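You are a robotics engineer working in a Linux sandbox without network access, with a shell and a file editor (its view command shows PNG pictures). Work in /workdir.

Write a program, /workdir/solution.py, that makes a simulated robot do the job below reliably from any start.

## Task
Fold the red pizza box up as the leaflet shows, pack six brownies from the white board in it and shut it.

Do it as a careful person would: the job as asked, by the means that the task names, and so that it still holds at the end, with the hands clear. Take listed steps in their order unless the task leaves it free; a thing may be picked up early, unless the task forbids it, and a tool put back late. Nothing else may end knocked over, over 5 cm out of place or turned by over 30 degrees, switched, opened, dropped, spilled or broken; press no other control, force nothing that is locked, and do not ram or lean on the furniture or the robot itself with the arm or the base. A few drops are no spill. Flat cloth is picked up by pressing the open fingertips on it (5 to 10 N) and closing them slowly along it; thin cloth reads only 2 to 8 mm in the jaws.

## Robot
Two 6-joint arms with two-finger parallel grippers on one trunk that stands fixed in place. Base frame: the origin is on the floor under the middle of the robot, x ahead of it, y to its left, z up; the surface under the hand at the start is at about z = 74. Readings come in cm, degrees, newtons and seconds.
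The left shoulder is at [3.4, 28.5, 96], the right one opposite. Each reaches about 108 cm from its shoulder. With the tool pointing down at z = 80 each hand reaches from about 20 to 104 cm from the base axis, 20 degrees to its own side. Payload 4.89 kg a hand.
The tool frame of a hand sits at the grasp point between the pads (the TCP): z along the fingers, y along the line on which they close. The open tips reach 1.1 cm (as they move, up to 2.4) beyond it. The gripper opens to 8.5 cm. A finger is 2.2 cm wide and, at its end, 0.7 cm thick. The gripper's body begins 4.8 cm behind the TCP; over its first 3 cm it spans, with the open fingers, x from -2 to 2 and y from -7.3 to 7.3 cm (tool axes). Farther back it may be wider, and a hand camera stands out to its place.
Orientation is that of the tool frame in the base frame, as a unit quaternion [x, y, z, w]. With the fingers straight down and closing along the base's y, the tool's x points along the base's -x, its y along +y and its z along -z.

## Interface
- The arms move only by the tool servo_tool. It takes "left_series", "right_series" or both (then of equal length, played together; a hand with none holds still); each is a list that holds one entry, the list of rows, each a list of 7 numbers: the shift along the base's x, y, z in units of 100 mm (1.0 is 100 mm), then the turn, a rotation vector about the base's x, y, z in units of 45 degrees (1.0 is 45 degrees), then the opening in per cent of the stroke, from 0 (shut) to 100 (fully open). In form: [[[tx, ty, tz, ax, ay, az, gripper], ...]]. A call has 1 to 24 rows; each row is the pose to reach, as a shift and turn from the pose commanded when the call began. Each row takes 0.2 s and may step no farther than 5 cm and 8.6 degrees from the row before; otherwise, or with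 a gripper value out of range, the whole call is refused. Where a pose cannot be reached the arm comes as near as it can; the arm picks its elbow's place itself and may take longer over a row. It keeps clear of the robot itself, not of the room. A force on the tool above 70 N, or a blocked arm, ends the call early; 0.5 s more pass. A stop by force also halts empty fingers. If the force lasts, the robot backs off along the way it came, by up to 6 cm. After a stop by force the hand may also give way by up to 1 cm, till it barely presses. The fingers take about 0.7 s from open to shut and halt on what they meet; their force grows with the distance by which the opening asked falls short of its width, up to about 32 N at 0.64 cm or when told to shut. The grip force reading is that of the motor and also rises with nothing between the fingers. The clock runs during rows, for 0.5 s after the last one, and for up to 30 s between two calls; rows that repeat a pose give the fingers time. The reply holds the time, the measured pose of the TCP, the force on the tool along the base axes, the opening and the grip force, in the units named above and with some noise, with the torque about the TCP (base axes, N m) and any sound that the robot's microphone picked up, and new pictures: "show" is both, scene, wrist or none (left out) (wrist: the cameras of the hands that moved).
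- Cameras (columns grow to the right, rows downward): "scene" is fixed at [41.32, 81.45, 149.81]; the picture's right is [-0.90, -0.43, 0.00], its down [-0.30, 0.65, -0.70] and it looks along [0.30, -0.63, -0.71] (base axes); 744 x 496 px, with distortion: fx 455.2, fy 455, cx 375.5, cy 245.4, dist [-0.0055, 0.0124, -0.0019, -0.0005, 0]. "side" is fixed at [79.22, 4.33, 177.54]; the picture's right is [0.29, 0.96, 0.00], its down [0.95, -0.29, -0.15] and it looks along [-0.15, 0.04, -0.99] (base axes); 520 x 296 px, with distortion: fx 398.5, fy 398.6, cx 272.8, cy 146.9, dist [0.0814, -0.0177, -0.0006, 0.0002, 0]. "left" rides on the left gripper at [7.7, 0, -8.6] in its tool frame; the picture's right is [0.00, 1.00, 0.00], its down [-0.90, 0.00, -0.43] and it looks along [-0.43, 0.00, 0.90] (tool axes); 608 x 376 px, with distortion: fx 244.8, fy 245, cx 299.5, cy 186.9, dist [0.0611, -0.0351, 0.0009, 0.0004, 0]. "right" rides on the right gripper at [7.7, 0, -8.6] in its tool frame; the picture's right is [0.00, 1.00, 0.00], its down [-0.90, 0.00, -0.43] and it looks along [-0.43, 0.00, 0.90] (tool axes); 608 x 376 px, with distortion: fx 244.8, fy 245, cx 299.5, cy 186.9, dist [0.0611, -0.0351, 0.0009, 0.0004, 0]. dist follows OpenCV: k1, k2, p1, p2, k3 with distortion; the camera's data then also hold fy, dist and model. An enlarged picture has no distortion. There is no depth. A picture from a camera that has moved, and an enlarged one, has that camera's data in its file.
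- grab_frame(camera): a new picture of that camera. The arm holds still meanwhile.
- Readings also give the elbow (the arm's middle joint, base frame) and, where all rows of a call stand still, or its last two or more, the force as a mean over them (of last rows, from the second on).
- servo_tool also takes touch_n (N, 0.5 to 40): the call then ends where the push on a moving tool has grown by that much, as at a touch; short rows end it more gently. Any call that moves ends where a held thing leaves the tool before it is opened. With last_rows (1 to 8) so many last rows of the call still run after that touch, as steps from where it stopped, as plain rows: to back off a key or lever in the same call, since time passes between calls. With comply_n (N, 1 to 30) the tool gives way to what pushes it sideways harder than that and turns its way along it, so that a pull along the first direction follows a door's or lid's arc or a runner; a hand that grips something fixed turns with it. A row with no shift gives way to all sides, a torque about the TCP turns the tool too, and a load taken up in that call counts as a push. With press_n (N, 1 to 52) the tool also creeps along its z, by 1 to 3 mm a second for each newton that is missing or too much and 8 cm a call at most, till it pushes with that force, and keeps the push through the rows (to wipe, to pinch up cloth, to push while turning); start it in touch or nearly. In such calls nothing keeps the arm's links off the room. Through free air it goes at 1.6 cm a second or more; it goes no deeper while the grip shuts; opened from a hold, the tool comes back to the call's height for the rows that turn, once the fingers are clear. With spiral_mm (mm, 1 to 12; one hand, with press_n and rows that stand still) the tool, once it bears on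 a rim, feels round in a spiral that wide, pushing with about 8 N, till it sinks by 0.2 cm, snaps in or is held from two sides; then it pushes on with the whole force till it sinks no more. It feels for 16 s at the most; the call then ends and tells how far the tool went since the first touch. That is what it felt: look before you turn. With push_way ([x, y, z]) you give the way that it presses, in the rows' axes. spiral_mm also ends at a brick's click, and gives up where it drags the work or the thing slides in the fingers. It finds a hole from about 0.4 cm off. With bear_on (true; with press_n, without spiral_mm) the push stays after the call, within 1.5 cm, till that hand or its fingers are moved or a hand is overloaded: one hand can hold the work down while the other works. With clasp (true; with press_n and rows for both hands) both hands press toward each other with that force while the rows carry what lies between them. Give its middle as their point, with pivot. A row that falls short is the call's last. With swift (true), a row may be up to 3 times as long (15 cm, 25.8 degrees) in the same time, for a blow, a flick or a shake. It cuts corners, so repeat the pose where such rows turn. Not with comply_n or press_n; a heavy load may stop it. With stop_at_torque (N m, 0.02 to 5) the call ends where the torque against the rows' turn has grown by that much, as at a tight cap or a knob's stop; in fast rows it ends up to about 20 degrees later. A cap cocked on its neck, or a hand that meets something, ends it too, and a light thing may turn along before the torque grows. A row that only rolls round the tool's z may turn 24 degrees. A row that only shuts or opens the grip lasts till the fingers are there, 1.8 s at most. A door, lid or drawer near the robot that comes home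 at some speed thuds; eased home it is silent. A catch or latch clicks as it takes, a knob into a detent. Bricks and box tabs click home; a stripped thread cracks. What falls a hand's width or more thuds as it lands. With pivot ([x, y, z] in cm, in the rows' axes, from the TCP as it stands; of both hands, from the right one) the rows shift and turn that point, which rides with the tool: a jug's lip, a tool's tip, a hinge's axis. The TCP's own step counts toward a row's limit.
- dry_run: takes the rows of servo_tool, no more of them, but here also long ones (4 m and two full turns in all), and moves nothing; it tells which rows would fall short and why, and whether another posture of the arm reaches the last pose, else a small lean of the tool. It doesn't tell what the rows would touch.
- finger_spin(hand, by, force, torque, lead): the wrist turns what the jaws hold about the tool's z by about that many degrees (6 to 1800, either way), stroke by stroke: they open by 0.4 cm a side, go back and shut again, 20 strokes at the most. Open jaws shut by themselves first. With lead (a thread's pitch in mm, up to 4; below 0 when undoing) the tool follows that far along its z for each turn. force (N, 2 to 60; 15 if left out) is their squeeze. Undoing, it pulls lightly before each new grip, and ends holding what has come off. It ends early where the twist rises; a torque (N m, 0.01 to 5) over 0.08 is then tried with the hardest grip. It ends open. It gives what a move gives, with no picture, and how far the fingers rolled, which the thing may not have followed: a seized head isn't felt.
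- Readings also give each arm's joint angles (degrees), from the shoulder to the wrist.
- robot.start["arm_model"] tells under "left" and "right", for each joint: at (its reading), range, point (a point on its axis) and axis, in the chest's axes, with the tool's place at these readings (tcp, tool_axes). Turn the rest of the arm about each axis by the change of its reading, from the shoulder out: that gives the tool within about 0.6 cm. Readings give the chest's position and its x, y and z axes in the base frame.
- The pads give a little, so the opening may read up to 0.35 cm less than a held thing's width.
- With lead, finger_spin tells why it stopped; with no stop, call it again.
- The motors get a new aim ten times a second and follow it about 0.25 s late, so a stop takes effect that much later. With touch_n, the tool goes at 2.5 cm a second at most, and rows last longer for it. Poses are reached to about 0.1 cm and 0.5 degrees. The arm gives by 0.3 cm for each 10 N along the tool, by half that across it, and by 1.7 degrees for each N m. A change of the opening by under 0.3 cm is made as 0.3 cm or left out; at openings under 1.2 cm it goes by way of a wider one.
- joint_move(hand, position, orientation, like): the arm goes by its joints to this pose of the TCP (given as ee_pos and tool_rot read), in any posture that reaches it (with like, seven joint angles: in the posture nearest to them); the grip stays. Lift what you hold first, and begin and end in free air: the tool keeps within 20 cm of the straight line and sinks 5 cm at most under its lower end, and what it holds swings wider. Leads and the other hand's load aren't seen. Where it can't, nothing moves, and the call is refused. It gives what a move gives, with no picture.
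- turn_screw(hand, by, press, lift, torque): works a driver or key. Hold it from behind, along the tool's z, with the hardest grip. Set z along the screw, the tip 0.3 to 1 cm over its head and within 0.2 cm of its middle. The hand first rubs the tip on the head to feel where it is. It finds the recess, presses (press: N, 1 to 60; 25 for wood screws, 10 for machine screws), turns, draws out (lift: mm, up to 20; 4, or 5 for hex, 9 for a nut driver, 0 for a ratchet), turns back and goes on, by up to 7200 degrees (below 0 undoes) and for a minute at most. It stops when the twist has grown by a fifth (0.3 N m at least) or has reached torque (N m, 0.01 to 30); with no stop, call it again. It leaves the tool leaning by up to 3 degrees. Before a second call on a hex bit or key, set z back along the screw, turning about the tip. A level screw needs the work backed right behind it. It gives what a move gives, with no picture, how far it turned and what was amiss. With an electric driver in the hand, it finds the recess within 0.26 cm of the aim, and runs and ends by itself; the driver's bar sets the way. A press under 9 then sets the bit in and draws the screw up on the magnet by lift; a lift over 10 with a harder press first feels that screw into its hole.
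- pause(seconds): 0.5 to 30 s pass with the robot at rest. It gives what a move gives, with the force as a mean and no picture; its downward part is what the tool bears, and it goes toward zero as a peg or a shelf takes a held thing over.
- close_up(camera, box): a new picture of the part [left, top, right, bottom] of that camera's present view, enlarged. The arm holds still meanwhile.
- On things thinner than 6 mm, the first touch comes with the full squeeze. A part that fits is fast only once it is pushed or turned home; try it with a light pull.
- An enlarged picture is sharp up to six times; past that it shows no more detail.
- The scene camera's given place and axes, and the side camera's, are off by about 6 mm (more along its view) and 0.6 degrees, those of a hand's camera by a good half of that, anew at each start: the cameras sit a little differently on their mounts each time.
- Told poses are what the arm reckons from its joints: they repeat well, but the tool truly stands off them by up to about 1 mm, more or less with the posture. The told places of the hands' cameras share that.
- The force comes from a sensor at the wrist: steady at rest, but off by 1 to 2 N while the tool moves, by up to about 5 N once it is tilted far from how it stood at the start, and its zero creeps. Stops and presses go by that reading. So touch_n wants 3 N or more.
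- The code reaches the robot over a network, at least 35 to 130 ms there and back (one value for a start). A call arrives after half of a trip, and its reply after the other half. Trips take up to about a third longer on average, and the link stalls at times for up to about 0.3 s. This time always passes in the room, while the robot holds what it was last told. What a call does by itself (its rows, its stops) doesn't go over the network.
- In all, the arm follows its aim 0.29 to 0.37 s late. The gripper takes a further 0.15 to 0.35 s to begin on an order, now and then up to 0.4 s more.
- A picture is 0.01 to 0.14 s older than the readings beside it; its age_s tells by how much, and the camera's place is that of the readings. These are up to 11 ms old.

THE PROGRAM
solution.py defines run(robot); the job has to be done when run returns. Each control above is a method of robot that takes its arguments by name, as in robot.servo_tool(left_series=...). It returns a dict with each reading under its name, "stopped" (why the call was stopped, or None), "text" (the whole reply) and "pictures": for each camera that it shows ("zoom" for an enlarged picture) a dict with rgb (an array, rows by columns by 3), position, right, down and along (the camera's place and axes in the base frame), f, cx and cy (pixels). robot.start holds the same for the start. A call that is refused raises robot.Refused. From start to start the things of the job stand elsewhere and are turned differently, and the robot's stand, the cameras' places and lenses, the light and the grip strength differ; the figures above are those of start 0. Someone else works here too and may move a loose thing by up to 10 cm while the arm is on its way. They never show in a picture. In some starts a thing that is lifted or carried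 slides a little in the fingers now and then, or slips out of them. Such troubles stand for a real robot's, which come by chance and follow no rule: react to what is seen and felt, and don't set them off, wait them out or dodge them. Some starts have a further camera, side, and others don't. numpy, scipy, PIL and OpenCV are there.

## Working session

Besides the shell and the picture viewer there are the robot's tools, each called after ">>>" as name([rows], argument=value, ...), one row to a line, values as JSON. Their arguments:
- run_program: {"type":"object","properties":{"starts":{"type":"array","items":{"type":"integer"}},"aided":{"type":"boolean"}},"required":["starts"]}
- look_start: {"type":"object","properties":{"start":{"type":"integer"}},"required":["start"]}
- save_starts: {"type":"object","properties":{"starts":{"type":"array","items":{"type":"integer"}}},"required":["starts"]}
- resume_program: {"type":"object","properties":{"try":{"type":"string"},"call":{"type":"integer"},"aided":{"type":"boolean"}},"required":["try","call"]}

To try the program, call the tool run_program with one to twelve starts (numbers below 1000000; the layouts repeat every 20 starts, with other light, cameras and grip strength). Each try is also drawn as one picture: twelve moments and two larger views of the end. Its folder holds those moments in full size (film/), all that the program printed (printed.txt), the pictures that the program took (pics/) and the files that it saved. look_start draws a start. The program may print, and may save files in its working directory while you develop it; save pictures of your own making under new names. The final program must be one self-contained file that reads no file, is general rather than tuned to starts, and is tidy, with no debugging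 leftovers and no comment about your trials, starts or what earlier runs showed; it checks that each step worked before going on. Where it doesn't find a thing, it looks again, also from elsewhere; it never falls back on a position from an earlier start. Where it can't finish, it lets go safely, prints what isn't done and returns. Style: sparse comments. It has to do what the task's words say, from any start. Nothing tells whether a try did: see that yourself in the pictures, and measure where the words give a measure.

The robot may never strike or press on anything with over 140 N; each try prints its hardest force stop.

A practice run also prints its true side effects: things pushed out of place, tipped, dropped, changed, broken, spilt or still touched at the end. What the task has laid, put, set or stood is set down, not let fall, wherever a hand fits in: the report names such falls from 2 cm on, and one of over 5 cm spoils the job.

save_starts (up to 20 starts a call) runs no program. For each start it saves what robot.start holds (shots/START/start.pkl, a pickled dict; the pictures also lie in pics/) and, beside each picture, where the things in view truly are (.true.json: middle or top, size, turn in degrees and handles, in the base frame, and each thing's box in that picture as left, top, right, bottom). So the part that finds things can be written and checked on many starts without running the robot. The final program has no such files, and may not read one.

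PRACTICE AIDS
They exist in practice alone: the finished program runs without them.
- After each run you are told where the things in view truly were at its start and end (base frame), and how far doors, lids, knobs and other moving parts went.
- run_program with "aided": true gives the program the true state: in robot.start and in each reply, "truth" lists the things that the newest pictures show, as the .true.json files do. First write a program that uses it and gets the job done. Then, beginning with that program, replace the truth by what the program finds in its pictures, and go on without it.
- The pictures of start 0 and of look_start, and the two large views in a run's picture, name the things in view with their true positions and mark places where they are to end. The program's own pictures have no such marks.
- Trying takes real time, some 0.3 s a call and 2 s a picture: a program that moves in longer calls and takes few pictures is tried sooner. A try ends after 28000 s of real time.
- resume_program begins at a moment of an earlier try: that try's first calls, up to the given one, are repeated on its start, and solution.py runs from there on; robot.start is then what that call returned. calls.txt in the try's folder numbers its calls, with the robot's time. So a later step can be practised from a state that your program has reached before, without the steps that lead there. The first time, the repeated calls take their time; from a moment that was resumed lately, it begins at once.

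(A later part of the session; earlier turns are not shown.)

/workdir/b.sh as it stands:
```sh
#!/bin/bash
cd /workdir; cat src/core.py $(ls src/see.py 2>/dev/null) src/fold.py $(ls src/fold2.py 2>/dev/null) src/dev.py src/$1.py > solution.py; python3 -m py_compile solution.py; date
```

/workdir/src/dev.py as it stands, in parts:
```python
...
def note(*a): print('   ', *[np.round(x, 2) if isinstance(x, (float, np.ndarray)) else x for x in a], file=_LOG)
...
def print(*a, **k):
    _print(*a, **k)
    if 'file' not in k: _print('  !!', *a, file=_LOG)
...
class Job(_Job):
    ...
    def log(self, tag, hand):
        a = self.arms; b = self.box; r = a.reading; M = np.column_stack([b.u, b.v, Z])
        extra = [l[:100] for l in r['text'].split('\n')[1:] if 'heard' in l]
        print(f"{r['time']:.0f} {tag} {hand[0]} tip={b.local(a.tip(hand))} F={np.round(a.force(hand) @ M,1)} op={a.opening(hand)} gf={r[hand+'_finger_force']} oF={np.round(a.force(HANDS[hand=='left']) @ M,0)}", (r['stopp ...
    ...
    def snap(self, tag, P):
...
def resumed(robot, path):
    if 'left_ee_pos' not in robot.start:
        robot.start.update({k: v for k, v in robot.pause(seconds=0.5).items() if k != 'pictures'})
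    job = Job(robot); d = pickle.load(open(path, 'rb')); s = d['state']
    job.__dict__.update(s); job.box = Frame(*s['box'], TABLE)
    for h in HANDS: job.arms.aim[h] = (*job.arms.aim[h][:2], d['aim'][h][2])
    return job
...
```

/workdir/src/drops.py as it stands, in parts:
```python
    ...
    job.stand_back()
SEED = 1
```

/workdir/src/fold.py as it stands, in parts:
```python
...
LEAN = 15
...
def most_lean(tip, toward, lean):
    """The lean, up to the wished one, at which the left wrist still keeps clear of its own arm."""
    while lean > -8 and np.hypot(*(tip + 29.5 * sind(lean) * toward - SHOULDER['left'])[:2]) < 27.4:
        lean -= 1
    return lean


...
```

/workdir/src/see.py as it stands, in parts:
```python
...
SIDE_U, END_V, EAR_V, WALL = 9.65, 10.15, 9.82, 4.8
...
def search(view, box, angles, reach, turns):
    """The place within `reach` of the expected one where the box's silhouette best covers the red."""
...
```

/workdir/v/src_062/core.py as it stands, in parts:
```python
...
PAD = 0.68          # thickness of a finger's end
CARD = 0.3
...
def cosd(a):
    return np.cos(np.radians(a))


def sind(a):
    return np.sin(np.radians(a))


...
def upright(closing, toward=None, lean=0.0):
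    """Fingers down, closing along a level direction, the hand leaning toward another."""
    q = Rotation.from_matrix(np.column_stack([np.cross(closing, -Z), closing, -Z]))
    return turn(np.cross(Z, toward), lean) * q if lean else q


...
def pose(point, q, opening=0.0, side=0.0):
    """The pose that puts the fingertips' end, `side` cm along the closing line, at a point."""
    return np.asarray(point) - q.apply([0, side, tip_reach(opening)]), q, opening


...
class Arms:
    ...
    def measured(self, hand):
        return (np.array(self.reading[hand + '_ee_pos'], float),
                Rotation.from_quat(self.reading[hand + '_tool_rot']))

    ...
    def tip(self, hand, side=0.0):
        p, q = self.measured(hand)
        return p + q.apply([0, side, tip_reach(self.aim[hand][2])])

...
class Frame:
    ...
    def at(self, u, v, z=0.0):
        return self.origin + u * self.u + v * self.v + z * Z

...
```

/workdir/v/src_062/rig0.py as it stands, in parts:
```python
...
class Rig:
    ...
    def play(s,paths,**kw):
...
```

>>> resume_program(try="063_start21", call=27)

```text
start 21: the program ran to its end; ended at 43 s after 15 calls; force stops 0; side effects: cake box is still touched; cake box left side is still touched; picture: runs/065_start21/film.png
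truly, at the start (base frame, cm): red pizza box middle [56.5, 30.4, 74.1], turned -3.0 degrees; brownie middle [69.3, -5.4, 76.2], turned 85.0 degrees; red pizza box inside top [56.5, 30.6, 74.3], turned -3.0 degrees; brownie middle [53.5, -3.2, 76.2], turned 80.0 degrees; brownie middle [52.4, -11.1, 76.2], turned 77.0 degrees; brownie middle [68.2, -13.3, 76.2], turned 78.0 degrees; brownie middle [60.3, -12.2, 76.2], turned 87.0 degrees; brownie middle [61.4, -4.3, 76.2], turned 84.0 degrees; red pizza box front wall middle [55.8, 17.9, 74.1], turned to -0.0 degrees (shut 90.0, open 0.0); red pizza box wall top middle [55.7, 15.1, 74.1], turned to -0.0 degrees (shut 90.0, open 0.0); red pizza box left front ear middle [43.8, 18.4, 74.1], turned to -0.0 degrees (shut 90.0, open 0.0); red pizza box inner wall middle [55.5, 12.4, 74.1], turned to 0.0 degrees (shut 90.0, open 0.0); red pizza box left side middle [44.5, 31.1, 74.1], turned to 0.0 degrees (shut 90.0, open 0.0); red pizza box right front ear middle [67.8, 17.0, 74.1], turned to -0.0 degrees (shut 90.0, open 0.0); red pizza box right side middle [68.6, 29.7, 74.1], turned to 0.0 degrees (shut 90.0, open 0.0); skinning box front clip middle [57.0, -25.1, 74.6], turned to 0.0 degrees (shut 0.0, open 90.0)
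truly, at the end (base frame, cm): red pizza box middle [57.0, 30.2, 74.1], turned -4.0 degrees; brownie middle [69.3, -5.4, 76.2], turned 85.0 degrees; red pizza box inside top [57.0, 30.4, 74.3], turned -4.0 degrees; brownie middle [53.5, -3.2, 76.2], turned 80.0 degrees; brownie middle [52.4, -11.1, 76.2], turned 77.0 degrees; brownie middle [68.2, -13.3, 76.2], turned 78.0 degrees; brownie middle [60.3, -12.2, 76.2], turned 87.0 degrees; brownie middle [61.4, -4.3, 76.2], turned 84.0 degrees; red pizza box left side middle [45.3, 31.0, 75.3], turned to 29.3 degrees (shut 90.0, open 0.0); red pizza box front wall middle [56.1, 17.7, 74.2], turned to 0.2 degrees (shut 90.0, open 0.0); red pizza box wall top middle [55.9, 14.9, 74.2], turned to -0.0 degrees (shut 90.0, open 0.0); red pizza box left back ear middle [46.1, 43.5, 75.3], turned to 0.0 degrees (shut 90.0, open 0.0); red pizza box inner wall middle [55.8, 12.3, 74.2], turned to -0.0 degrees (shut 90.0, open 0.0); red pizza box right side middle [69.0, 29.4, 74.1], turned to 0.0 degrees (shut 90.0, open 0.0); red pizza box left front ear middle [44.4, 18.3, 75.3], turned to 0.0 degrees (shut 90.0, open 0.0); red pizza box right front ear middle [68.1, 16.7, 74.2], turned to 0.0 degrees (shut 90.0, open 0.0)
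truly, parts that move: red pizza box front wall turns from 90 (shut) to 0 (open) degrees: -0 at the start, -0 to 0.2 on the way, 0.2 at the end; red pizza box wall top turns from 90 (shut) to 0 (open) degrees: -0 at the start, -0 to -0 on the way, -0 at the end; red pizza box left front ear turns from 90 (shut) to 0 (open) degrees: -0 at the start, -0 to -0 on the way, 0 at the end; red pizza box inner wall turns from 90 (shut) to 0 (open) degrees: 0 at the start, 0 to 0 on the way, -0 at the end; red pizza box left side turns from 90 (shut) to 0 (open) degrees: 0 at the start, 0 to 29.3 on the way, 29.3 at the end; red pizza box right front ear turns from 90 (shut) to 0 (open) degrees: -0 at the start, -0 to -0 on the way, 0 at the end; red pizza box right side turns from 90 (shut) to 0 (open) degrees: 0 at the start, 0 to 0 on the way, 0 at the end; skinning box front clip turns from 0 (shut) to 90 (open) degrees: 0 at the start, 0 to 0 on the way, 0 at the end
```

```bash
cd /workdir && cat runs/065_start21/log.txt | cut -c1-220; cat runs/065_start21/printed.txt; ls runs/065_start21; grep -n "" runs/063_start21/log.txt | sed -n 1,50p | cut -c1-220
```

```text
33 start l tip=[-14.91   0.92  -0.  ] F=[-16.1   1.9  10.3] op=0.0 gf=19.1 oF=[-1.  5. 41.] 
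33 start r tip=[-0.12 -3.57  0.76] F=[-0.8  5.  40.7] op=3.28 gf=5.5 oF=[-16.   2.  10.] 
34 row0 l tip=[-14.86   0.91  -0.  ] F=[-16.4   1.4   7.7] op=0.0 gf=18.8 oF=[-1.  5. 41.] 
34 row0 r tip=[-0.1  -3.58  0.77] F=[-0.7  4.6 40.7] op=3.28 gf=5.1 oF=[-16.   1.   8.] 
    [0.22, 0.21, -0.03]
35 row1 l tip=[-14.81   0.91   0.  ] F=[-15.1   0.9   4.3] op=0.0 gf=19.0 oF=[-0.  4. 41.] 
35 row1 r tip=[-0.07 -3.6   0.77] F=[-0.2  4.1 40.6] op=3.28 gf=5.3 oF=[-15.   1.   4.] 
    [0.21, 0.17, -0.08]
36 row2 l tip=[-14.73   0.91   0.04] F=[-14.    1.5  -0.4] op=0.0 gf=18.5 oF=[ 0.  3. 41.] 
36 row2 r tip=[-0.02 -3.59  0.78] F=[ 0.3  3.1 40.8] op=3.28 gf=5.5 oF=[-14.   1.  -0.] 
    [0.19, 0.17, -0.14]
36 row3 l tip=[-14.57   0.93   0.21] F=[-14.9   0.3  -0.7] op=0.0 gf=18.7 oF=[ 1.  3. 40.] 
36 row3 r tip=[ 0.04 -3.63  0.78] F=[ 1.2  2.8 39.8] op=3.28 gf=5.3 oF=[-15.   0.  -1.] 
    [0.18, 0.03, -0.21]
    [1] row3:  None
38 row4 l tip=[-14.51   0.94   0.45] F=[-14.5   1.7  -0.7] op=0.0 gf=18.3 oF=[ 3.  3. 40.] 
38 row4 r tip=[ 0.04 -3.64  0.77] F=[ 2.5  3.5 39.7] op=3.31 gf=5.7 oF=[-15.   2.  -1.] 
    [0.2, -0.02, -0.22]
38 row5 l tip=[-14.39   0.94   0.66] F=[-17.8   1.5  -0.9] op=0.0 gf=18.4 oF=[ 4.  4. 41.] 
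38 row5 r tip=[ 0.07 -3.65  0.73] F=[ 3.9  3.8 40.9] op=3.36 gf=7.2 oF=[-18.   1.  -1.] 
    [0.19, -0.13, -0.25]
39 row6 l tip=[-14.27   0.93   0.9 ] F=[-19.    1.   -1.4] op=0.0 gf=18.6 oF=[ 5.  4. 41.] 
39 row6 r tip=[ 0.1  -3.67  0.72] F=[ 4.7  3.7 40.6] op=3.39 gf=7.2 oF=[-19.   1.  -1.] 
    [0.22, -0.17, -0.27]
    [2] row6:  None
40 row7 l tip=[-14.15   0.93   1.13] F=[-19.1   1.4  -0.7] op=0.0 gf=18.1 oF=[ 5.  3. 41.] 
40 row7 r tip=[ 0.14 -3.69  0.76] F=[ 4.9  3.2 40.9] op=3.45 gf=7.7 oF=[-19.   1.  -1.] 
    [0.19, -0.21, -0.26]
41 row8 l tip=[-13.98   0.94   1.51] F=[-19.5   1.7   0.4] op=0.0 gf=18.2 oF=[ 6.  4. 40.] 
41 row8 r tip=[ 0.14 -3.69  0.76] F=[ 5.8  3.6 40.3] op=3.45 gf=8.0 oF=[-20.   2.   0.] 
    [0.2, -0.23, -0.22]
42 row9 l tip=[-13.82   0.94   1.84] F=[-18.5   1.5   1.9] op=0.0 gf=18.7 oF=[ 5.  3. 41.] 
42 row9 r tip=[ 0.15 -3.7   0.75] F=[ 5.3  3.1 40.7] op=3.45 gf=8.3 oF=[-19.   2.   2.] 
    [0.19, -0.25, -0.23]
    [3] row9:  None
43 row10 l tip=[-13.64   0.95   2.17] F=[-19.6   0.9   3.4] op=0.0 gf=18.5 oF=[ 6.  3. 41.] 
43 row10 r tip=[ 0.16 -3.7   0.75] F=[ 5.7  3.  40.6] op=3.45 gf=8.3 oF=[-20.   1.   3.] 
    [0.21, -0.24, -0.21]
calls.txt
film
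film.png
log.txt
pics
printed.txt
s01_row3.jpg
s02_row6.jpg
s03_row9.jpg
solution.py
1:3 look#1 l [56.45 29.91] -3.5 q=235/249=0.94 d=0.99  
2:    survey [60.45 -8.68 75.  ] 1.59
3:7 look#3 l [56.27 29.99] -3.5 q=264/264=1.00 d=0.97  
4:9 look#5 l [56.06 30.03] -3.4 q=236/251=0.94 d=0.98  
5:12 look#7 l [55.85 30.43] -3.5 q=175/189=0.93 d=1.01  
6:12 look#7 l [56.45 30.44] -3.3 q=1250/1308=0.96 d=0.04  
7:    rise 548.09 8.94
8:    edge 40.0
9:17 look#9 l [56.45 30.45] -3.4 q=147/162=0.91 d=0.07  
10:22 bear r tip=[-0.07 -3.55  0.8 ] F=[-1.6  4.9 40.8] op=3.28 gf=4.9 oF=[0. 0. 0.] 
11:22 look#10 l [56.48 30.46] -3.4 q=136/162=0.84 d=0.07  
12:24 look#11 l [56.44 30.44] -3.4 q=205/224=0.92 d=0.04  
13:    hidden 0
14:28 card l tip=[-8.86  1.01  0.34] F=[ 0.1 -0.3  0.3] op=0.0 gf=18.6 oF=[-1.  5. 41.] stopped in row 6 (left hand): the force on the tool changed 
15:32 table l tip=[-14.97   0.94   0.02] F=[-4.7  0.8  6. ] op=0.0 gf=18.1 oF=[-1.  5. 41.] 
16:33 edge l tip=[-14.87   0.93   0.02] F=[-16.1   1.9  10.3] op=0.0 gf=18.2 oF=[-1.  5. 41.] 
17:    inside 2.07
18:  !! near wall: stopped in row 9 (right hand): the force on the tool passed its limit at 70 N (the readings are from after the stop); the commanded pose is now the measured one
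19:39 look#12 l [56.98 30.26] -4.2 q=143/177=0.81 d=0.07  NW=0/nan
20:44 bear r tip=[-0.37 -3.57  0.79] F=[-2.7  4.4 42.2] op=3.31 gf=5.5 oF=[-1. -1. -0.] 
21:48 card l tip=[-8.72  0.95  0.29] F=[ 0.5 -0.7  0.6] op=0.0 gf=18.7 oF=[-3.  4. 42.] stopped in row 6 (left hand): the force on the tool changed 
22:52 table l tip=[-15.01   1.03   0.05] F=[-5.3  0.8  7.1] op=0.0 gf=19.2 oF=[-3.  4. 42.] 
23:53 edge l tip=[-14.89   1.01   0.03] F=[-16.7   1.   10.3] op=0.0 gf=18.8 oF=[-2.  5. 41.] 
24:    inside 2.64
25:  !! near wall: stopped in row 10 (right hand): the force on the tool passed its limit at 70 N (the readings are from after the stop); the commanded pose is now the measured one
26:59 look#13 l [57.52 30.09] -5.0 q=146/178=0.82 d=0.07  NW=0/nan
27:64 bear r tip=[-0.84 -3.5   0.81] F=[-4.1  7.9 40.8] op=3.31 gf=5.1 oF=[ 0. -0.  0.] 
28:68 card l tip=[-8.81  0.96  0.31] F=[ 0.5 -0.4  0.6] op=0.0 gf=18.1 oF=[-5.  7. 43.] stopped in row 6 (left hand): the force on the tool changed 
29:71 table l tip=[-15.04   1.02   0.02] F=[-5.3 -0.1  7.1] op=0.0 gf=17.9 oF=[-4.  7. 42.] 
30:72 edge l tip=[-14.92   1.01  -0.  ] F=[-15.1   0.9  10.3] op=0.0 gf=18.3 oF=[-3.  7. 42.] 
31:    inside 3.21
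32:  !! near wall: stopped in row 8 (right hand): the force on the tool passed its limit at 70 N (the readings are from after the stop); the commanded pose is now the measured one
33:78 look#14 l [57.91 29.78] -5.8 q=149/182=0.82 d=0.07  NW=1/nan
34:83 bear r tip=[-1.16 -3.42  0.79] F=[-6.5  5.7 42. ] op=3.36 gf=6.0 oF=[-0. -0. -0.] 
35:87 card l tip=[-8.69  1.06  0.29] F=[ 0.7 -1.5  2.3] op=0.0 gf=17.6 oF=[-6.  6. 42.] stopped in row 6 (left hand): the force on the tool changed 
36:91 table l tip=[-15.     1.02   0.02] F=[-3.1 -0.7  7.1] op=0.0 gf=17.2 oF=[-6.  6. 42.] 
37:92 edge l tip=[-14.87   1.     0.01] F=[-15.5   0.3   9.6] op=0.0 gf=17.5 oF=[-5.  6. 41.] 
38:95 risen l tip=[-13.42   1.01   2.09] F=[-17.3   0.2   3.4] op=0.0 gf=17.2 oF=[ 4.  3. 40.] 
39:    felt -1.13 15
40:103 peak l tip=[-7.14  0.99  2.9 ] F=[-10.7  -0.2   4.6] op=0.0 gf=17.3 oF=[ 5.  2. 42.] 
41:112 look#15 l [58.64 29.48] -6.9 q=108/143=0.76 d=0.08  NW=74/nan
42:117 wall held l tip=[-10.1    4.01   2.43] F=[1.3 1.4 2.1] op=0.32 gf=17.4 oF=[ 3.  1. 43.] 
43:126 look#16 l [52.14 26.66] -0.5 q=130/151=0.86 d=0.07  
44:128 look#17 l [52.14 26.61] -0.5 q=135/151=0.89 d=0.07  
45:133 bear r tip=[-0.08 -3.45  0.79] F=[ 0.2  7.9 41.6] op=3.16 gf=5.0 oF=[-1.  0.  0.] 
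46:133 look#18 l [52.16 26.62] -0.5 q=125/151=0.83 d=0.08  
47:137 card l tip=[8.65 0.97 0.32] F=[-0.4 -0.3  0.7] op=0.0 gf=17.6 oF=[ 0.  7. 42.] stopped in row 6 (left hand): the force on the tool changed 
48:140 table l tip=[15.06  0.98 -0.02] F=[ 3.1 -1.6  3.9] op=0.0 gf=17.3 oF=[ 0.  7. 42.] 
49:142 edge l tip=[14.88  1.01  0.01] F=[14.4 -1.3  0.4] op=0.0 gf=17.8 oF=[-2.  6. 43.] 
50:145 risen l tip=[13.79  1.09  2.44] F=[14.9  0.8  2.7] op=0.0 gf=17.5 oF=[-4.  4. 42.] 
```

```bash
cd /workdir; sed -n 20,32p runs/063_start21/calls.txt | cut -c1-200; cat src/dev.py
```

```text
20 21.7 s grab_frame
21 23.5 s servo_tool
22 23.6 s grab_frame
23 26.5 s servo_tool
24 28.2 s servo_tool
25 30.1 s servo_tool
26 31.5 s servo_tool
27 33.0 s servo_tool
28 35.3 s servo_tool
29 36.6 s servo_tool
30 37.5 s servo_tool
31 39.1 s servo_tool
32 39.2 s grab_frame


import os, pickle, time, traceback
np.set_printoptions(precision=2, suppress=True, linewidth=200)
_LOG = open('log.txt', 'w', buffering=1)
START = int(re.search(r'start(\d+)', os.getcwd()).group(1))
_NAMES = {'left side': 'near wall', 'right side': 'far wall', 'left front ear': 'near front ear', 'right front ear': 'far front ear', 'left back ear': 'near back ear', 'right back ear': 'far back ear', 'front wall': 'front', 'wall top': 'top', 'inner wall': 'inner', 'back wall': 'back', 'lid': 'lid', 'left lid wing': 'near wing', 'right lid wing': 'far wing', 'lid flap': 'flap'}
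def _abbr(n): return ''.join(w[0] for w in n.split()).upper() + ('g' if 'wing' in n else '') if ' ' in n else n
def note(*a): print('   ', *[np.round(x, 2) if isinstance(x, (float, np.ndarray)) else x for x in a], file=_LOG)
_print = print
def print(*a, **k):
    _print(*a, **k)
    if 'file' not in k: _print('  !!', *a, file=_LOG)
def _proj(c, P):
    d = np.asarray(P, float) - c['position']; z = max(d @ c['along'], 1e-3)
    return c['cx'] + c['f'] * (d @ c['right']) / z, c['cy'] + c['f'] * (d @ c['down']) / z
def _true(truth):
    T = {t['name']: t for t in truth or []}
    return T.get('red pizza box'), {_NAMES[k[14:]]: t['now'] for k, t in T.items() if k.startswith('red') and k[14:] in _NAMES and 'now' in t}
_Job = Job
class Job(_Job):
    snaps, cam, half, nview = True, 'scene', 17, 0
    def log(self, tag, hand):
        a = self.arms; b = self.box; r = a.reading; M = np.column_stack([b.u, b.v, Z])
        extra = [l[:100] for l in r['text'].split('\n')[1:] if 'heard' in l]
        print(f"{r['time']:.0f} {tag} {hand[0]} tip={b.local(a.tip(hand))} F={np.round(a.force(hand) @ M,1)} op={a.opening(hand)} gf={r[hand+'_finger_force']} oF={np.round(a.force(HANDS[hand=='left']) @ M,0)}", (r['stopped'] or '')[:60], *extra, file=_LOG)
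    def view(self, hand):
        r = self.robot.grab_frame(camera=hand); p = r['pictures'][hand]; self.nview += 1
        v = View(hand, p, self.mounts[hand]); v.truth, v.n = r.get('truth'), self.nview
        q = dict(p); q['png'] = cv2.imencode('.png', q.pop('rgb')[..., ::-1])[1]
        state = dict(box=self.box and (*self.box.origin[:2], self.box.yaw), angles=self.angles, fixed=self.fixed, mounts=self.mounts, edge=self.edge, board=self.board, board_reach=self.board_reach, holder=self.holder, white=self.white, vacated=self.vacated, filled=self.filled)
        pickle.dump(dict(hand=hand, pic=q, truth=v.truth, state=state, time=self.arms.reading['time'], aim={h: (a[0], a[1].as_quat(), a[2]) for h, a in self.arms.aim.items()}), open(f'view{self.nview:03d}.pkl', 'wb'))
        return v
    def compare(self, view, m, creases):
        b, ta = _true(view.truth)
        err = '' if b is None else f"err={m.box.origin[:2] - b['centre'][:2]} {m.box.yaw - b['yaw']:.1f}"
        ang = ' '.join(f"{_abbr(n)}={m.angles[n]:.0f}/{ta.get(n, float('nan')):.0f}" for n in CREASES if n in creases or abs(m.angles[n] - ta.get(n, m.angles[n])) > 5)
        print(f"{self.arms.reading['time']:.0f} look#{view.n} {view.hand[0]} {m.box.origin[:2]} {m.box.yaw:.1f} q={m.agreeing}/{m.expected}={m.agreeing / max(1, m.expected):.2f} d={m.doubt:.2f} {err} {ang}", file=_LOG)
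    def snap(self, tag, P):
        if not self.snaps: return
        if not hasattr(self, 'cams'): self.cams = self.robot.start.get('pictures', {}).get(self.cam) or self.robot.grab_frame(camera=self.cam)['pictures'][self.cam]; self.nsnap = 0
        c = self.cams; u, v = _proj(c, P); w = self.half * c['f'] / np.linalg.norm(P - c['position'])
        H, W = c['rgb'].shape[:2]; h = w * H / W; u = np.clip(u, w, W - w); v = np.clip(v, h, H - h)
        r = self.robot.close_up(camera=self.cam, box=[int(max(0, u - w)), int(max(0, v - h)), int(min(W, u + w)), int(min(H, v + h))])
        self.nsnap += 1
        cv2.imwrite(f"s{self.nsnap:02d}_{tag.replace(' ', '_')}.jpg", r['pictures']['zoom']['rgb'][..., ::-1])
        b, ta = _true(r.get('truth'))
        print(f"    [{self.nsnap}] {tag}:", ' '.join(f'{_abbr(n)}={a:.0f}' for n, a in ta.items() if n not in self.fixed), b and (b['centre'], b['yaw'], b['tilt']), file=_LOG)
    def stand_back(self):
        super().stand_back()
        if self.box: self.snap('end', self.box.at(0, 0, 3))

def resumed(robot, path):
    if 'left_ee_pos' not in robot.start:
        robot.start.update({k: v for k, v in robot.pause(seconds=0.5).items() if k != 'pictures'})
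    job = Job(robot); d = pickle.load(open(path, 'rb')); s = d['state']
    job.__dict__.update(s); job.box = Frame(*s['box'], TABLE)
    for h in HANDS: job.arms.aim[h] = (*job.arms.aim[h][:2], d['aim'][h][2])
    return job
_run = run
def run(robot):
    try: (globals().get('main') or _run)(robot)
    except Exception: print(traceback.format_exc()); raise
```

```bash
cd /workdir && grep -h "70 N" runs/05[3678]_*/printed.txt runs/06[23]_*/printed.txt | sed 's/(the readings.*//' | sort | uniq -c | sort -rn | head -20; grep -l "70 N" runs/05[3678]_*/printed.txt runs/06[23]_*/printed.txt
```

```text
      3 near wall: stopped in row 9 (right hand): the force on the tool passed its limit at 70 N 
      3 near wall: stopped in row 10 (right hand): the force on the tool passed its limit at 70 N 
      1 near wall: stopped in row 8 (right hand): the force on the tool passed its limit at 70 N 
      1 near wall: stopped in row 5 (right hand): the force on the tool passed its limit at 70 N 
      1 near wall: stopped in row 4 (right hand): the force on the tool passed its limit at 70 N 
      1 near wall: stopped in row 11 (right hand): the force on the tool passed its limit at 70 N 
runs/058_start154/printed.txt
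runs/058_start156/printed.txt
runs/058_start157/printed.txt
runs/062_start201/printed.txt
runs/062_start203/printed.txt
runs/063_start21/printed.txt
runs/063_start22/printed.txt
runs/063_start25/printed.txt
```

```bash
cd /workdir && cat > src/p1.py <<'EOF'
def main(robot):
    job = resumed(robot, '/workdir/runs/063_start21/view011.pkl'); arms = job.arms; box = job.box
    arms.aim['left'] = (*arms.aim['left'][:2], 0.0)
    hand, out, closing, length, push = 'left', -box.u, box.u, WALL, PUSH
    hinge = box.at(-SIDE_U, 1, CARD / 2); side = -PAD * np.sign(closing @ out); angle = 32
    lean = most_lean(hinge + (length + 0.9 + PAD) * out, out, LEAN); overhang = min(-5, lean)
    press = dict(press_n=push, push_way=[float(c) for c in -out])
    start = arms.tip(hand, side) + arms.aim[hand][0] - arms.measured(hand)[0]
    rows = [pose(start + length * sind(a) * Z - out * length * (1 - cosd(a)),
                 upright(closing, out, np.interp(a, [0, 10, angle], [overhang, min(0, lean), lean])), side=side)
            for a in (1, 2.5, 4.5, 7, 10, 13, 16, 20, 24, 28, angle)]
    job.half = 14
    job.log('start', 'left'); job.log('start', 'right')
    note(arms.reading['left_elbow'], arms.reading['right_elbow'], arms.reading['right_joint angles'])
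    try: arms.play({hand: rows}, **press)
    except Failed as e: print(e)
    print(arms.reading['text'])
    job.log('end', 'left'); job.log('end', 'right')
    note(arms.reading['left_elbow'], arms.reading['right_elbow'], arms.reading['right_joint angles'])
    job.snap('end', box.at(-8, 0, 8))
PUSH = 18
EOF
./b.sh p1
```

```text
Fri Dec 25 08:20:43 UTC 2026
```

>>> resume_program(try="063_start21", call=27)

```text
start 21: the program ran to its end; ended at 36 s after 3 calls; force stops 0; side effects: cake box is still touched; cake box left side is still touched; picture: runs/066_start21/film.png
truly, at the start (base frame, cm): red pizza box middle [56.5, 30.4, 74.1], turned -3.0 degrees; brownie middle [69.3, -5.4, 76.2], turned 85.0 degrees; red pizza box inside top [56.5, 30.6, 74.3], turned -3.0 degrees; brownie middle [53.5, -3.2, 76.2], turned 80.0 degrees; brownie middle [52.4, -11.1, 76.2], turned 77.0 degrees; brownie middle [68.2, -13.3, 76.2], turned 78.0 degrees; brownie middle [60.3, -12.2, 76.2], turned 87.0 degrees; brownie middle [61.4, -4.3, 76.2], turned 84.0 degrees; red pizza box front wall middle [55.8, 17.9, 74.1], turned to -0.0 degrees (shut 90.0, open 0.0); red pizza box wall top middle [55.7, 15.1, 74.1], turned to -0.0 degrees (shut 90.0, open 0.0); red pizza box left front ear middle [43.8, 18.4, 74.1], turned to -0.0 degrees (shut 90.0, open 0.0); red pizza box inner wall middle [55.5, 12.4, 74.1], turned to 0.0 degrees (shut 90.0, open 0.0); red pizza box left side middle [44.5, 31.1, 74.1], turned to 0.0 degrees (shut 90.0, open 0.0); red pizza box right front ear middle [67.8, 17.0, 74.1], turned to -0.0 degrees (shut 90.0, open 0.0); red pizza box right side middle [68.6, 29.7, 74.1], turned to 0.0 degrees (shut 90.0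, open 0.0); skinning box front clip middle [57.0, -25.1, 74.6], turned to 0.0 degrees (shut 0.0, open 90.0)
truly, at the end (base frame, cm): red pizza box middle [57.0, 30.2, 74.1], turned -4.0 degrees; brownie middle [69.3, -5.4, 76.2], turned 85.0 degrees; red pizza box inside top [57.0, 30.4, 74.3], turned -4.0 degrees; brownie middle [53.5, -3.2, 76.2], turned 80.0 degrees; brownie middle [52.4, -11.1, 76.2], turned 77.0 degrees; brownie middle [68.2, -13.3, 76.2], turned 78.0 degrees; brownie middle [60.3, -12.2, 76.2], turned 87.0 degrees; brownie middle [61.4, -4.3, 76.2], turned 84.0 degrees; red pizza box left side middle [45.3, 31.1, 75.3], turned to 27.3 degrees (shut 90.0, open 0.0); red pizza box front wall middle [56.1, 17.7, 74.2], turned to 0.1 degrees (shut 90.0, open 0.0); red pizza box wall top middle [55.9, 14.9, 74.2], turned to -0.0 degrees (shut 90.0, open 0.0); red pizza box left back ear middle [46.2, 43.6, 75.2], turned to 0.0 degrees (shut 90.0, open 0.0); red pizza box inner wall middle [55.7, 12.3, 74.2], turned to -0.0 degrees (shut 90.0, open 0.0); red pizza box right side middle [69.1, 29.4, 74.2], turned to 0.2 degrees (shut 90.0, open 0.0); red pizza box left front ear middle [44.4, 18.4, 75.3], turned to 0.0 degrees (shut 90.0, open 0.0); red pizza box right front ear middle [68.1, 16.6, 74.2], turned to 0.1 degrees (shut 90.0, open 0.0)
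truly, parts that move: red pizza box front wall turns from 90 (shut) to 0 (open) degrees: -0 at the start, -0 to 0.1 on the way, 0.1 at the end; red pizza box wall top turns from 90 (shut) to 0 (open) degrees: -0 at the start, -0 to -0 on the way, -0 at the end; red pizza box left front ear turns from 90 (shut) to 0 (open) degrees: -0 at the start, -0 to -0 on the way, 0 at the end; red pizza box inner wall turns from 90 (shut) to 0 (open) degrees: 0 at the start, 0 to 0 on the way, -0 at the end; red pizza box left side turns from 90 (shut) to 0 (open) degrees: 0 at the start, 0 to 27.3 on the way, 27.3 at the end; red pizza box right front ear turns from 90 (shut) to 0 (open) degrees: -0 at the start, -0 to 0.1 on the way, 0.1 at the end; red pizza box right side turns from 90 (shut) to 0 (open) degrees: 0 at the start, 0 to 0.2 on the way, 0.2 at the end; skinning box front clip turns from 0 (shut) to 90 (open) degrees: 0 at the start, 0 to 0 on the way, 0 at the end
time: 35.8
left_ee_pos: [42.3, 32.26, 78.37]
left_tool_rot: [0.722, 0.68, 0.087, 0.093]
left_force: [-18.2, 2.1, 2.1]
left_torque: [0.06, 0.14, 0.01]
left_opening: 0.0
left_finger_force: 18.3
left_joint angles: [-7.8, 13.3, 0.0, 153.0, 180.5, 87.1, -100.9]
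left_elbow: [15.81, 42.59, 137.4]
right_ee_pos: [56.27, 25.53, 76.74]
right_tool_rot: [-0.66, 0.701, 0.176, 0.207]
right_force: [5.3, 2.3, 40.7]
right_still pressing with: 42
right_torque: [0.19, -0.19, -0.12]
right_opening: 3.39
right_finger_force: 7.0
right_joint angles: [37.8, 54.9, 0.0, 78.6, 156.5, 68.0, -44.2]
right_elbow: [32.99, -20.11, 120.42]
left joints allow a turn about the tool's z of: [70.0, -270.0]
chest position: [-0.08, -0.0, 95.99]
chest axes: [[1.0, 0.0, 0.0011], [0.0, 1.0, 0.0002], [-0.0011, -0.0002, 1.0]]
```

```bash
cd /workdir && cat runs/066_start21/log.txt | cut -c1-260; ls runs/066_start21
```

```text
33 start l tip=[-14.91   0.92  -0.  ] F=[-16.1   1.9  10.3] op=0.0 gf=19.1 oF=[-1.  5. 41.] 
33 start r tip=[-0.12 -3.57  0.76] F=[-0.8  5.  40.7] op=3.28 gf=5.5 oF=[-16.   2.  10.] 
    [17.11, 42.29, 137.01] [33.09, -20.1, 120.41] [37.8, 55.0, 0.0, 78.2, 155.6, 67.2, -44.3]
  !! time: 35.8
left_ee_pos: [42.3, 32.26, 78.37]
left_tool_rot: [0.722, 0.68, 0.087, 0.093]
left_force: [-18.2, 2.1, 2.1]
left_torque: [0.06, 0.14, 0.01]
left_opening: 0.0
left_finger_force: 18.3
left_joint angles: [-7.8, 13.3, 0.0, 153.0, 180.5, 87.1, -100.9]
left_elbow: [15.81, 42.59, 137.4]
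right_ee_pos: [56.27, 25.53, 76.74]
right_tool_rot: [-0.66, 0.701, 0.176, 0.207]
right_force: [5.3, 2.3, 40.7]
right_still pressing with: 42
right_torque: [0.19, -0.19, -0.12]
right_opening: 3.39
right_finger_force: 7.0
right_joint angles: [37.8, 54.9, 0.0, 78.6, 156.5, 68.0, -44.2]
right_elbow: [32.99, -20.11, 120.42]
left joints allow a turn about the tool's z of: [70.0, -270.0]
chest position: [-0.08, -0.0, 95.99]
chest axes: [[1.0, 0.0, 0.0011], [0.0, 1.0, 0.0002], [-0.0011, -0.0002, 1.0]]
36 end l tip=[-13.66   0.96   2.05] F=[-18.3   1.    2.1] op=0.0 gf=18.3 oF=[ 5.  3. 41.] 
36 end r tip=[ 0.14 -3.71  0.74] F=[ 5.2  2.6 40.7] op=3.39 gf=7.0 oF=[-18.   1.   2.] 
    [15.81, 42.59, 137.4] [32.99, -20.11, 120.42] [37.8, 54.9, 0.0, 78.6, 156.5, 68.0, -44.2]
    [1] end:  None
calls.txt
film
film.png
log.txt
pics
printed.txt
s01_end.jpg
solution.py
```

```bash
cd /workdir && sed -i 's/^PUSH = 18/PUSH = 15/; /print(arms.reading\[.text.\])/d' src/p1.py && ./b.sh p1; for f in runs/058_*/log.txt runs/062_*/log.txt runs/057_*/log.txt; do python3 - "$f" <<'EOF'
import sys,re
L=open(sys.argv[1]).read().split('\n')
r=[l for l in L if ' risen ' in l]
f=[l.split()[1] for l in L if 'felt' in l]
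print(sys.argv[1][5:17],' | '.join(re.search(r'F=\[(.*?)\]',l).group(1).strip() for l in r[:2]),f[:6], sum('!!' in l and 'wall' in l for l in L))
EOF
done
```

```text
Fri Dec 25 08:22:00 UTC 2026Traceback (most recent call last):
  File "<stdin>", line 2, in <module>
FileNotFoundError: [Errno 2] No such file or directory: 'runs/058_*/log.txt'
Traceback (most recent call last):
  File "<stdin>", line 2, in <module>
FileNotFoundError: [Errno 2] No such file or directory: 'runs/062_*/log.txt'
Traceback (most recent call last):
  File "<stdin>", line 2, in <module>
FileNotFoundError: [Errno 2] No such file or directory: 'runs/057_*/log.txt'
```

>>> resume_program(try="063_start21", call=27)

```text
start 21: the program ran to its end; ended at 36 s after 3 calls; force stops 0; side effects: cake box is still touched; picture: runs/067_start21/film.png
truly, at the start (base frame, cm): red pizza box middle [56.5, 30.4, 74.1], turned -3.0 degrees; brownie middle [69.3, -5.4, 76.2], turned 85.0 degrees; red pizza box inside top [56.5, 30.6, 74.3], turned -3.0 degrees; brownie middle [53.5, -3.2, 76.2], turned 80.0 degrees; brownie middle [52.4, -11.1, 76.2], turned 77.0 degrees; brownie middle [68.2, -13.3, 76.2], turned 78.0 degrees; brownie middle [60.3, -12.2, 76.2], turned 87.0 degrees; brownie middle [61.4, -4.3, 76.2], turned 84.0 degrees; red pizza box front wall middle [55.8, 17.9, 74.1], turned to -0.0 degrees (shut 90.0, open 0.0); red pizza box wall top middle [55.7, 15.1, 74.1], turned to -0.0 degrees (shut 90.0, open 0.0); red pizza box left front ear middle [43.8, 18.4, 74.1], turned to -0.0 degrees (shut 90.0, open 0.0); red pizza box inner wall middle [55.5, 12.4, 74.1], turned to 0.0 degrees (shut 90.0, open 0.0); red pizza box left side middle [44.5,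 31.1, 74.1], turned to 0.0 degrees (shut 90.0, open 0.0); red pizza box right front ear middle [67.8, 17.0, 74.1], turned to -0.0 degrees (shut 90.0, open 0.0); red pizza box right side middle [68.6, 29.7, 74.1], turned to 0.0 degrees (shut 90.0, open 0.0); skinning box front clip middle [57.0, -25.1, 74.6], turned to 0.0 degrees (shut 0.0, open 90.0)
truly, at the end (base frame, cm): red pizza box middle [56.9, 30.3, 74.1], turned -4.0 degrees; brownie middle [69.3, -5.4, 76.2], turned 85.0 degrees; red pizza box inside top [56.9, 30.5, 74.3], turned -4.0 degrees; brownie middle [53.5, -3.2, 76.2], turned 80.0 degrees; brownie middle [52.4, -11.1, 76.2], turned 77.0 degrees; brownie middle [68.2, -13.3, 76.2], turned 78.0 degrees; brownie middle [60.3, -12.2, 76.2], turned 87.0 degrees; brownie middle [61.4, -4.3, 76.2], turned 84.0 degrees; red pizza box left side middle [44.9, 31.1, 74.1], turned to 0.0 degrees (shut 90.0, open 0.0); red pizza box front wall middle [56.1, 17.7, 74.2], turned to 0.5 degrees (shut 90.0, open 0.0); red pizza box wall top middle [55.9, 15.0, 74.2], turned to -0.0 degrees (shut 90.0, open 0.0); red pizza box left back ear middle [45.7, 43.6, 74.2], turned to 0.0 degrees (shut 90.0, open 0.0); red pizza box inner wall middle [55.7, 12.3, 74.2], turned to -0.0 degrees (shut 90.0, open 0.0); red pizza box right side middle [68.9, 29.5, 74.2], turned to 0.1 degrees (shut 90.0, open 0.0); red pizza box left front ear middle [44.0, 18.4, 74.2], turned to 0.0 degrees (shut 90.0, open 0.0); red pizza box right front ear middle [68.1, 16.8, 74.2], turned to 0.0 degrees (shut 90.0, open 0.0)
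truly, parts that move: red pizza box front wall turns from 90 (shut) to 0 (open) degrees: -0 at the start, -0 to 0.5 on the way, 0.5 at the end; red pizza box wall top turns from 90 (shut) to 0 (open) degrees: -0 at the start, -0 to -0 on the way, -0 at the end; red pizza box left front ear turns from 90 (shut) to 0 (open) degrees: -0 at the start, -0 to -0 on the way, 0 at the end; red pizza box inner wall turns from 90 (shut) to 0 (open) degrees: 0 at the start, 0 to 0 on the way, -0 at the end; red pizza box left side turns from 90 (shut) to 0 (open) degrees: 0 at the start, 0 to 0.1 on the way, 0 at the end; red pizza box right front ear turns from 90 (shut) to 0 (open) degrees: -0 at the start, -0 to -0 on the way, 0 at the end; red pizza box right side turns from 90 (shut) to 0 (open) degrees: 0 at the start, 0 to 0.1 on the way, 0.1 at the end; skinning box front clip turns from 0 (shut) to 90 (open) degrees: 0 at the start, 0 to 0 on the way, 0 at the end
```

```bash
cd /workdir && cat runs/067_start21/log.txt | cut -c1-260; grep -h "!!" runs/063_*/log.txt | cut -c1-90 | sort | uniq -c | sort -rn | head -20
```

```text
33 start l tip=[-14.91   0.92  -0.  ] F=[-16.1   1.9  10.3] op=0.0 gf=19.1 oF=[-1.  5. 41.] 
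33 start r tip=[-0.12 -3.57  0.76] F=[-0.8  5.  40.7] op=3.28 gf=5.5 oF=[-16.   2.  10.] 
    [17.11, 42.29, 137.01] [33.09, -20.1, 120.41] [37.8, 55.0, 0.0, 78.2, 155.6, 67.2, -44.3]
36 end l tip=[-13.06   0.95   2.16] F=[-1.5 -0.1  0.1] op=0.0 gf=18.4 oF=[ 3.  2. 40.] 
36 end r tip=[ 0.08 -3.66  0.76] F=[ 2.6  1.8 39.7] op=3.31 gf=5.9 oF=[-1. -0.  0.] 
    [16.11, 42.69, 137.3] [32.99, -20.11, 120.42] [37.8, 54.9, 0.0, 78.4, 156.0, 67.8, -44.1]
    [1] end:  None
     41   !! brownie: it slipped from the fingers
     25   !! brownie: the brownie is gone
      9   !! done
      1   !! near wall: the edge slipped off the finger
      1   !! near wall: stopped in row 9 (right hand): the force on the tool passed its limit at 7
      1   !! near wall: stopped in row 8 (right hand): the force on the tool passed its limit at 7
      1   !! near wall: stopped in row 4 (right hand): the force on the tool passed its limit at 7
      1   !! near wall: stopped in row 11 (right hand): the force on the tool passed its limit at 
      1   !! near wall: stopped in row 10 (right hand): the force on the tool passed its limit at 
      1   !! flap: the edge slipped off the finger
      1   !! brownie: something is in the way
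      1   !! Stopped: only 3 brownies are in their places
```

```bash
cd /workdir && sed -i 's/^SEED = 1/SEED = 2/' src/drops.py && ./b.sh m0 && python3 v/mock.py | tail -1 && ./b.sh drops
```

```text
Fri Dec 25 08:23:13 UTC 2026
raise_lid 363 178
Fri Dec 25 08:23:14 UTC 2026Traceback (most recent call last):
  File "/workdir/v/mock.py", line 54, in <module>
    f(); _print(f.__name__,round(robot.r['time']),robot.calls)
    ~^^
  File "<string>", line 1412, in pack
TypeError: <lambda>() takes 0 positional arguments but 1 was given
```

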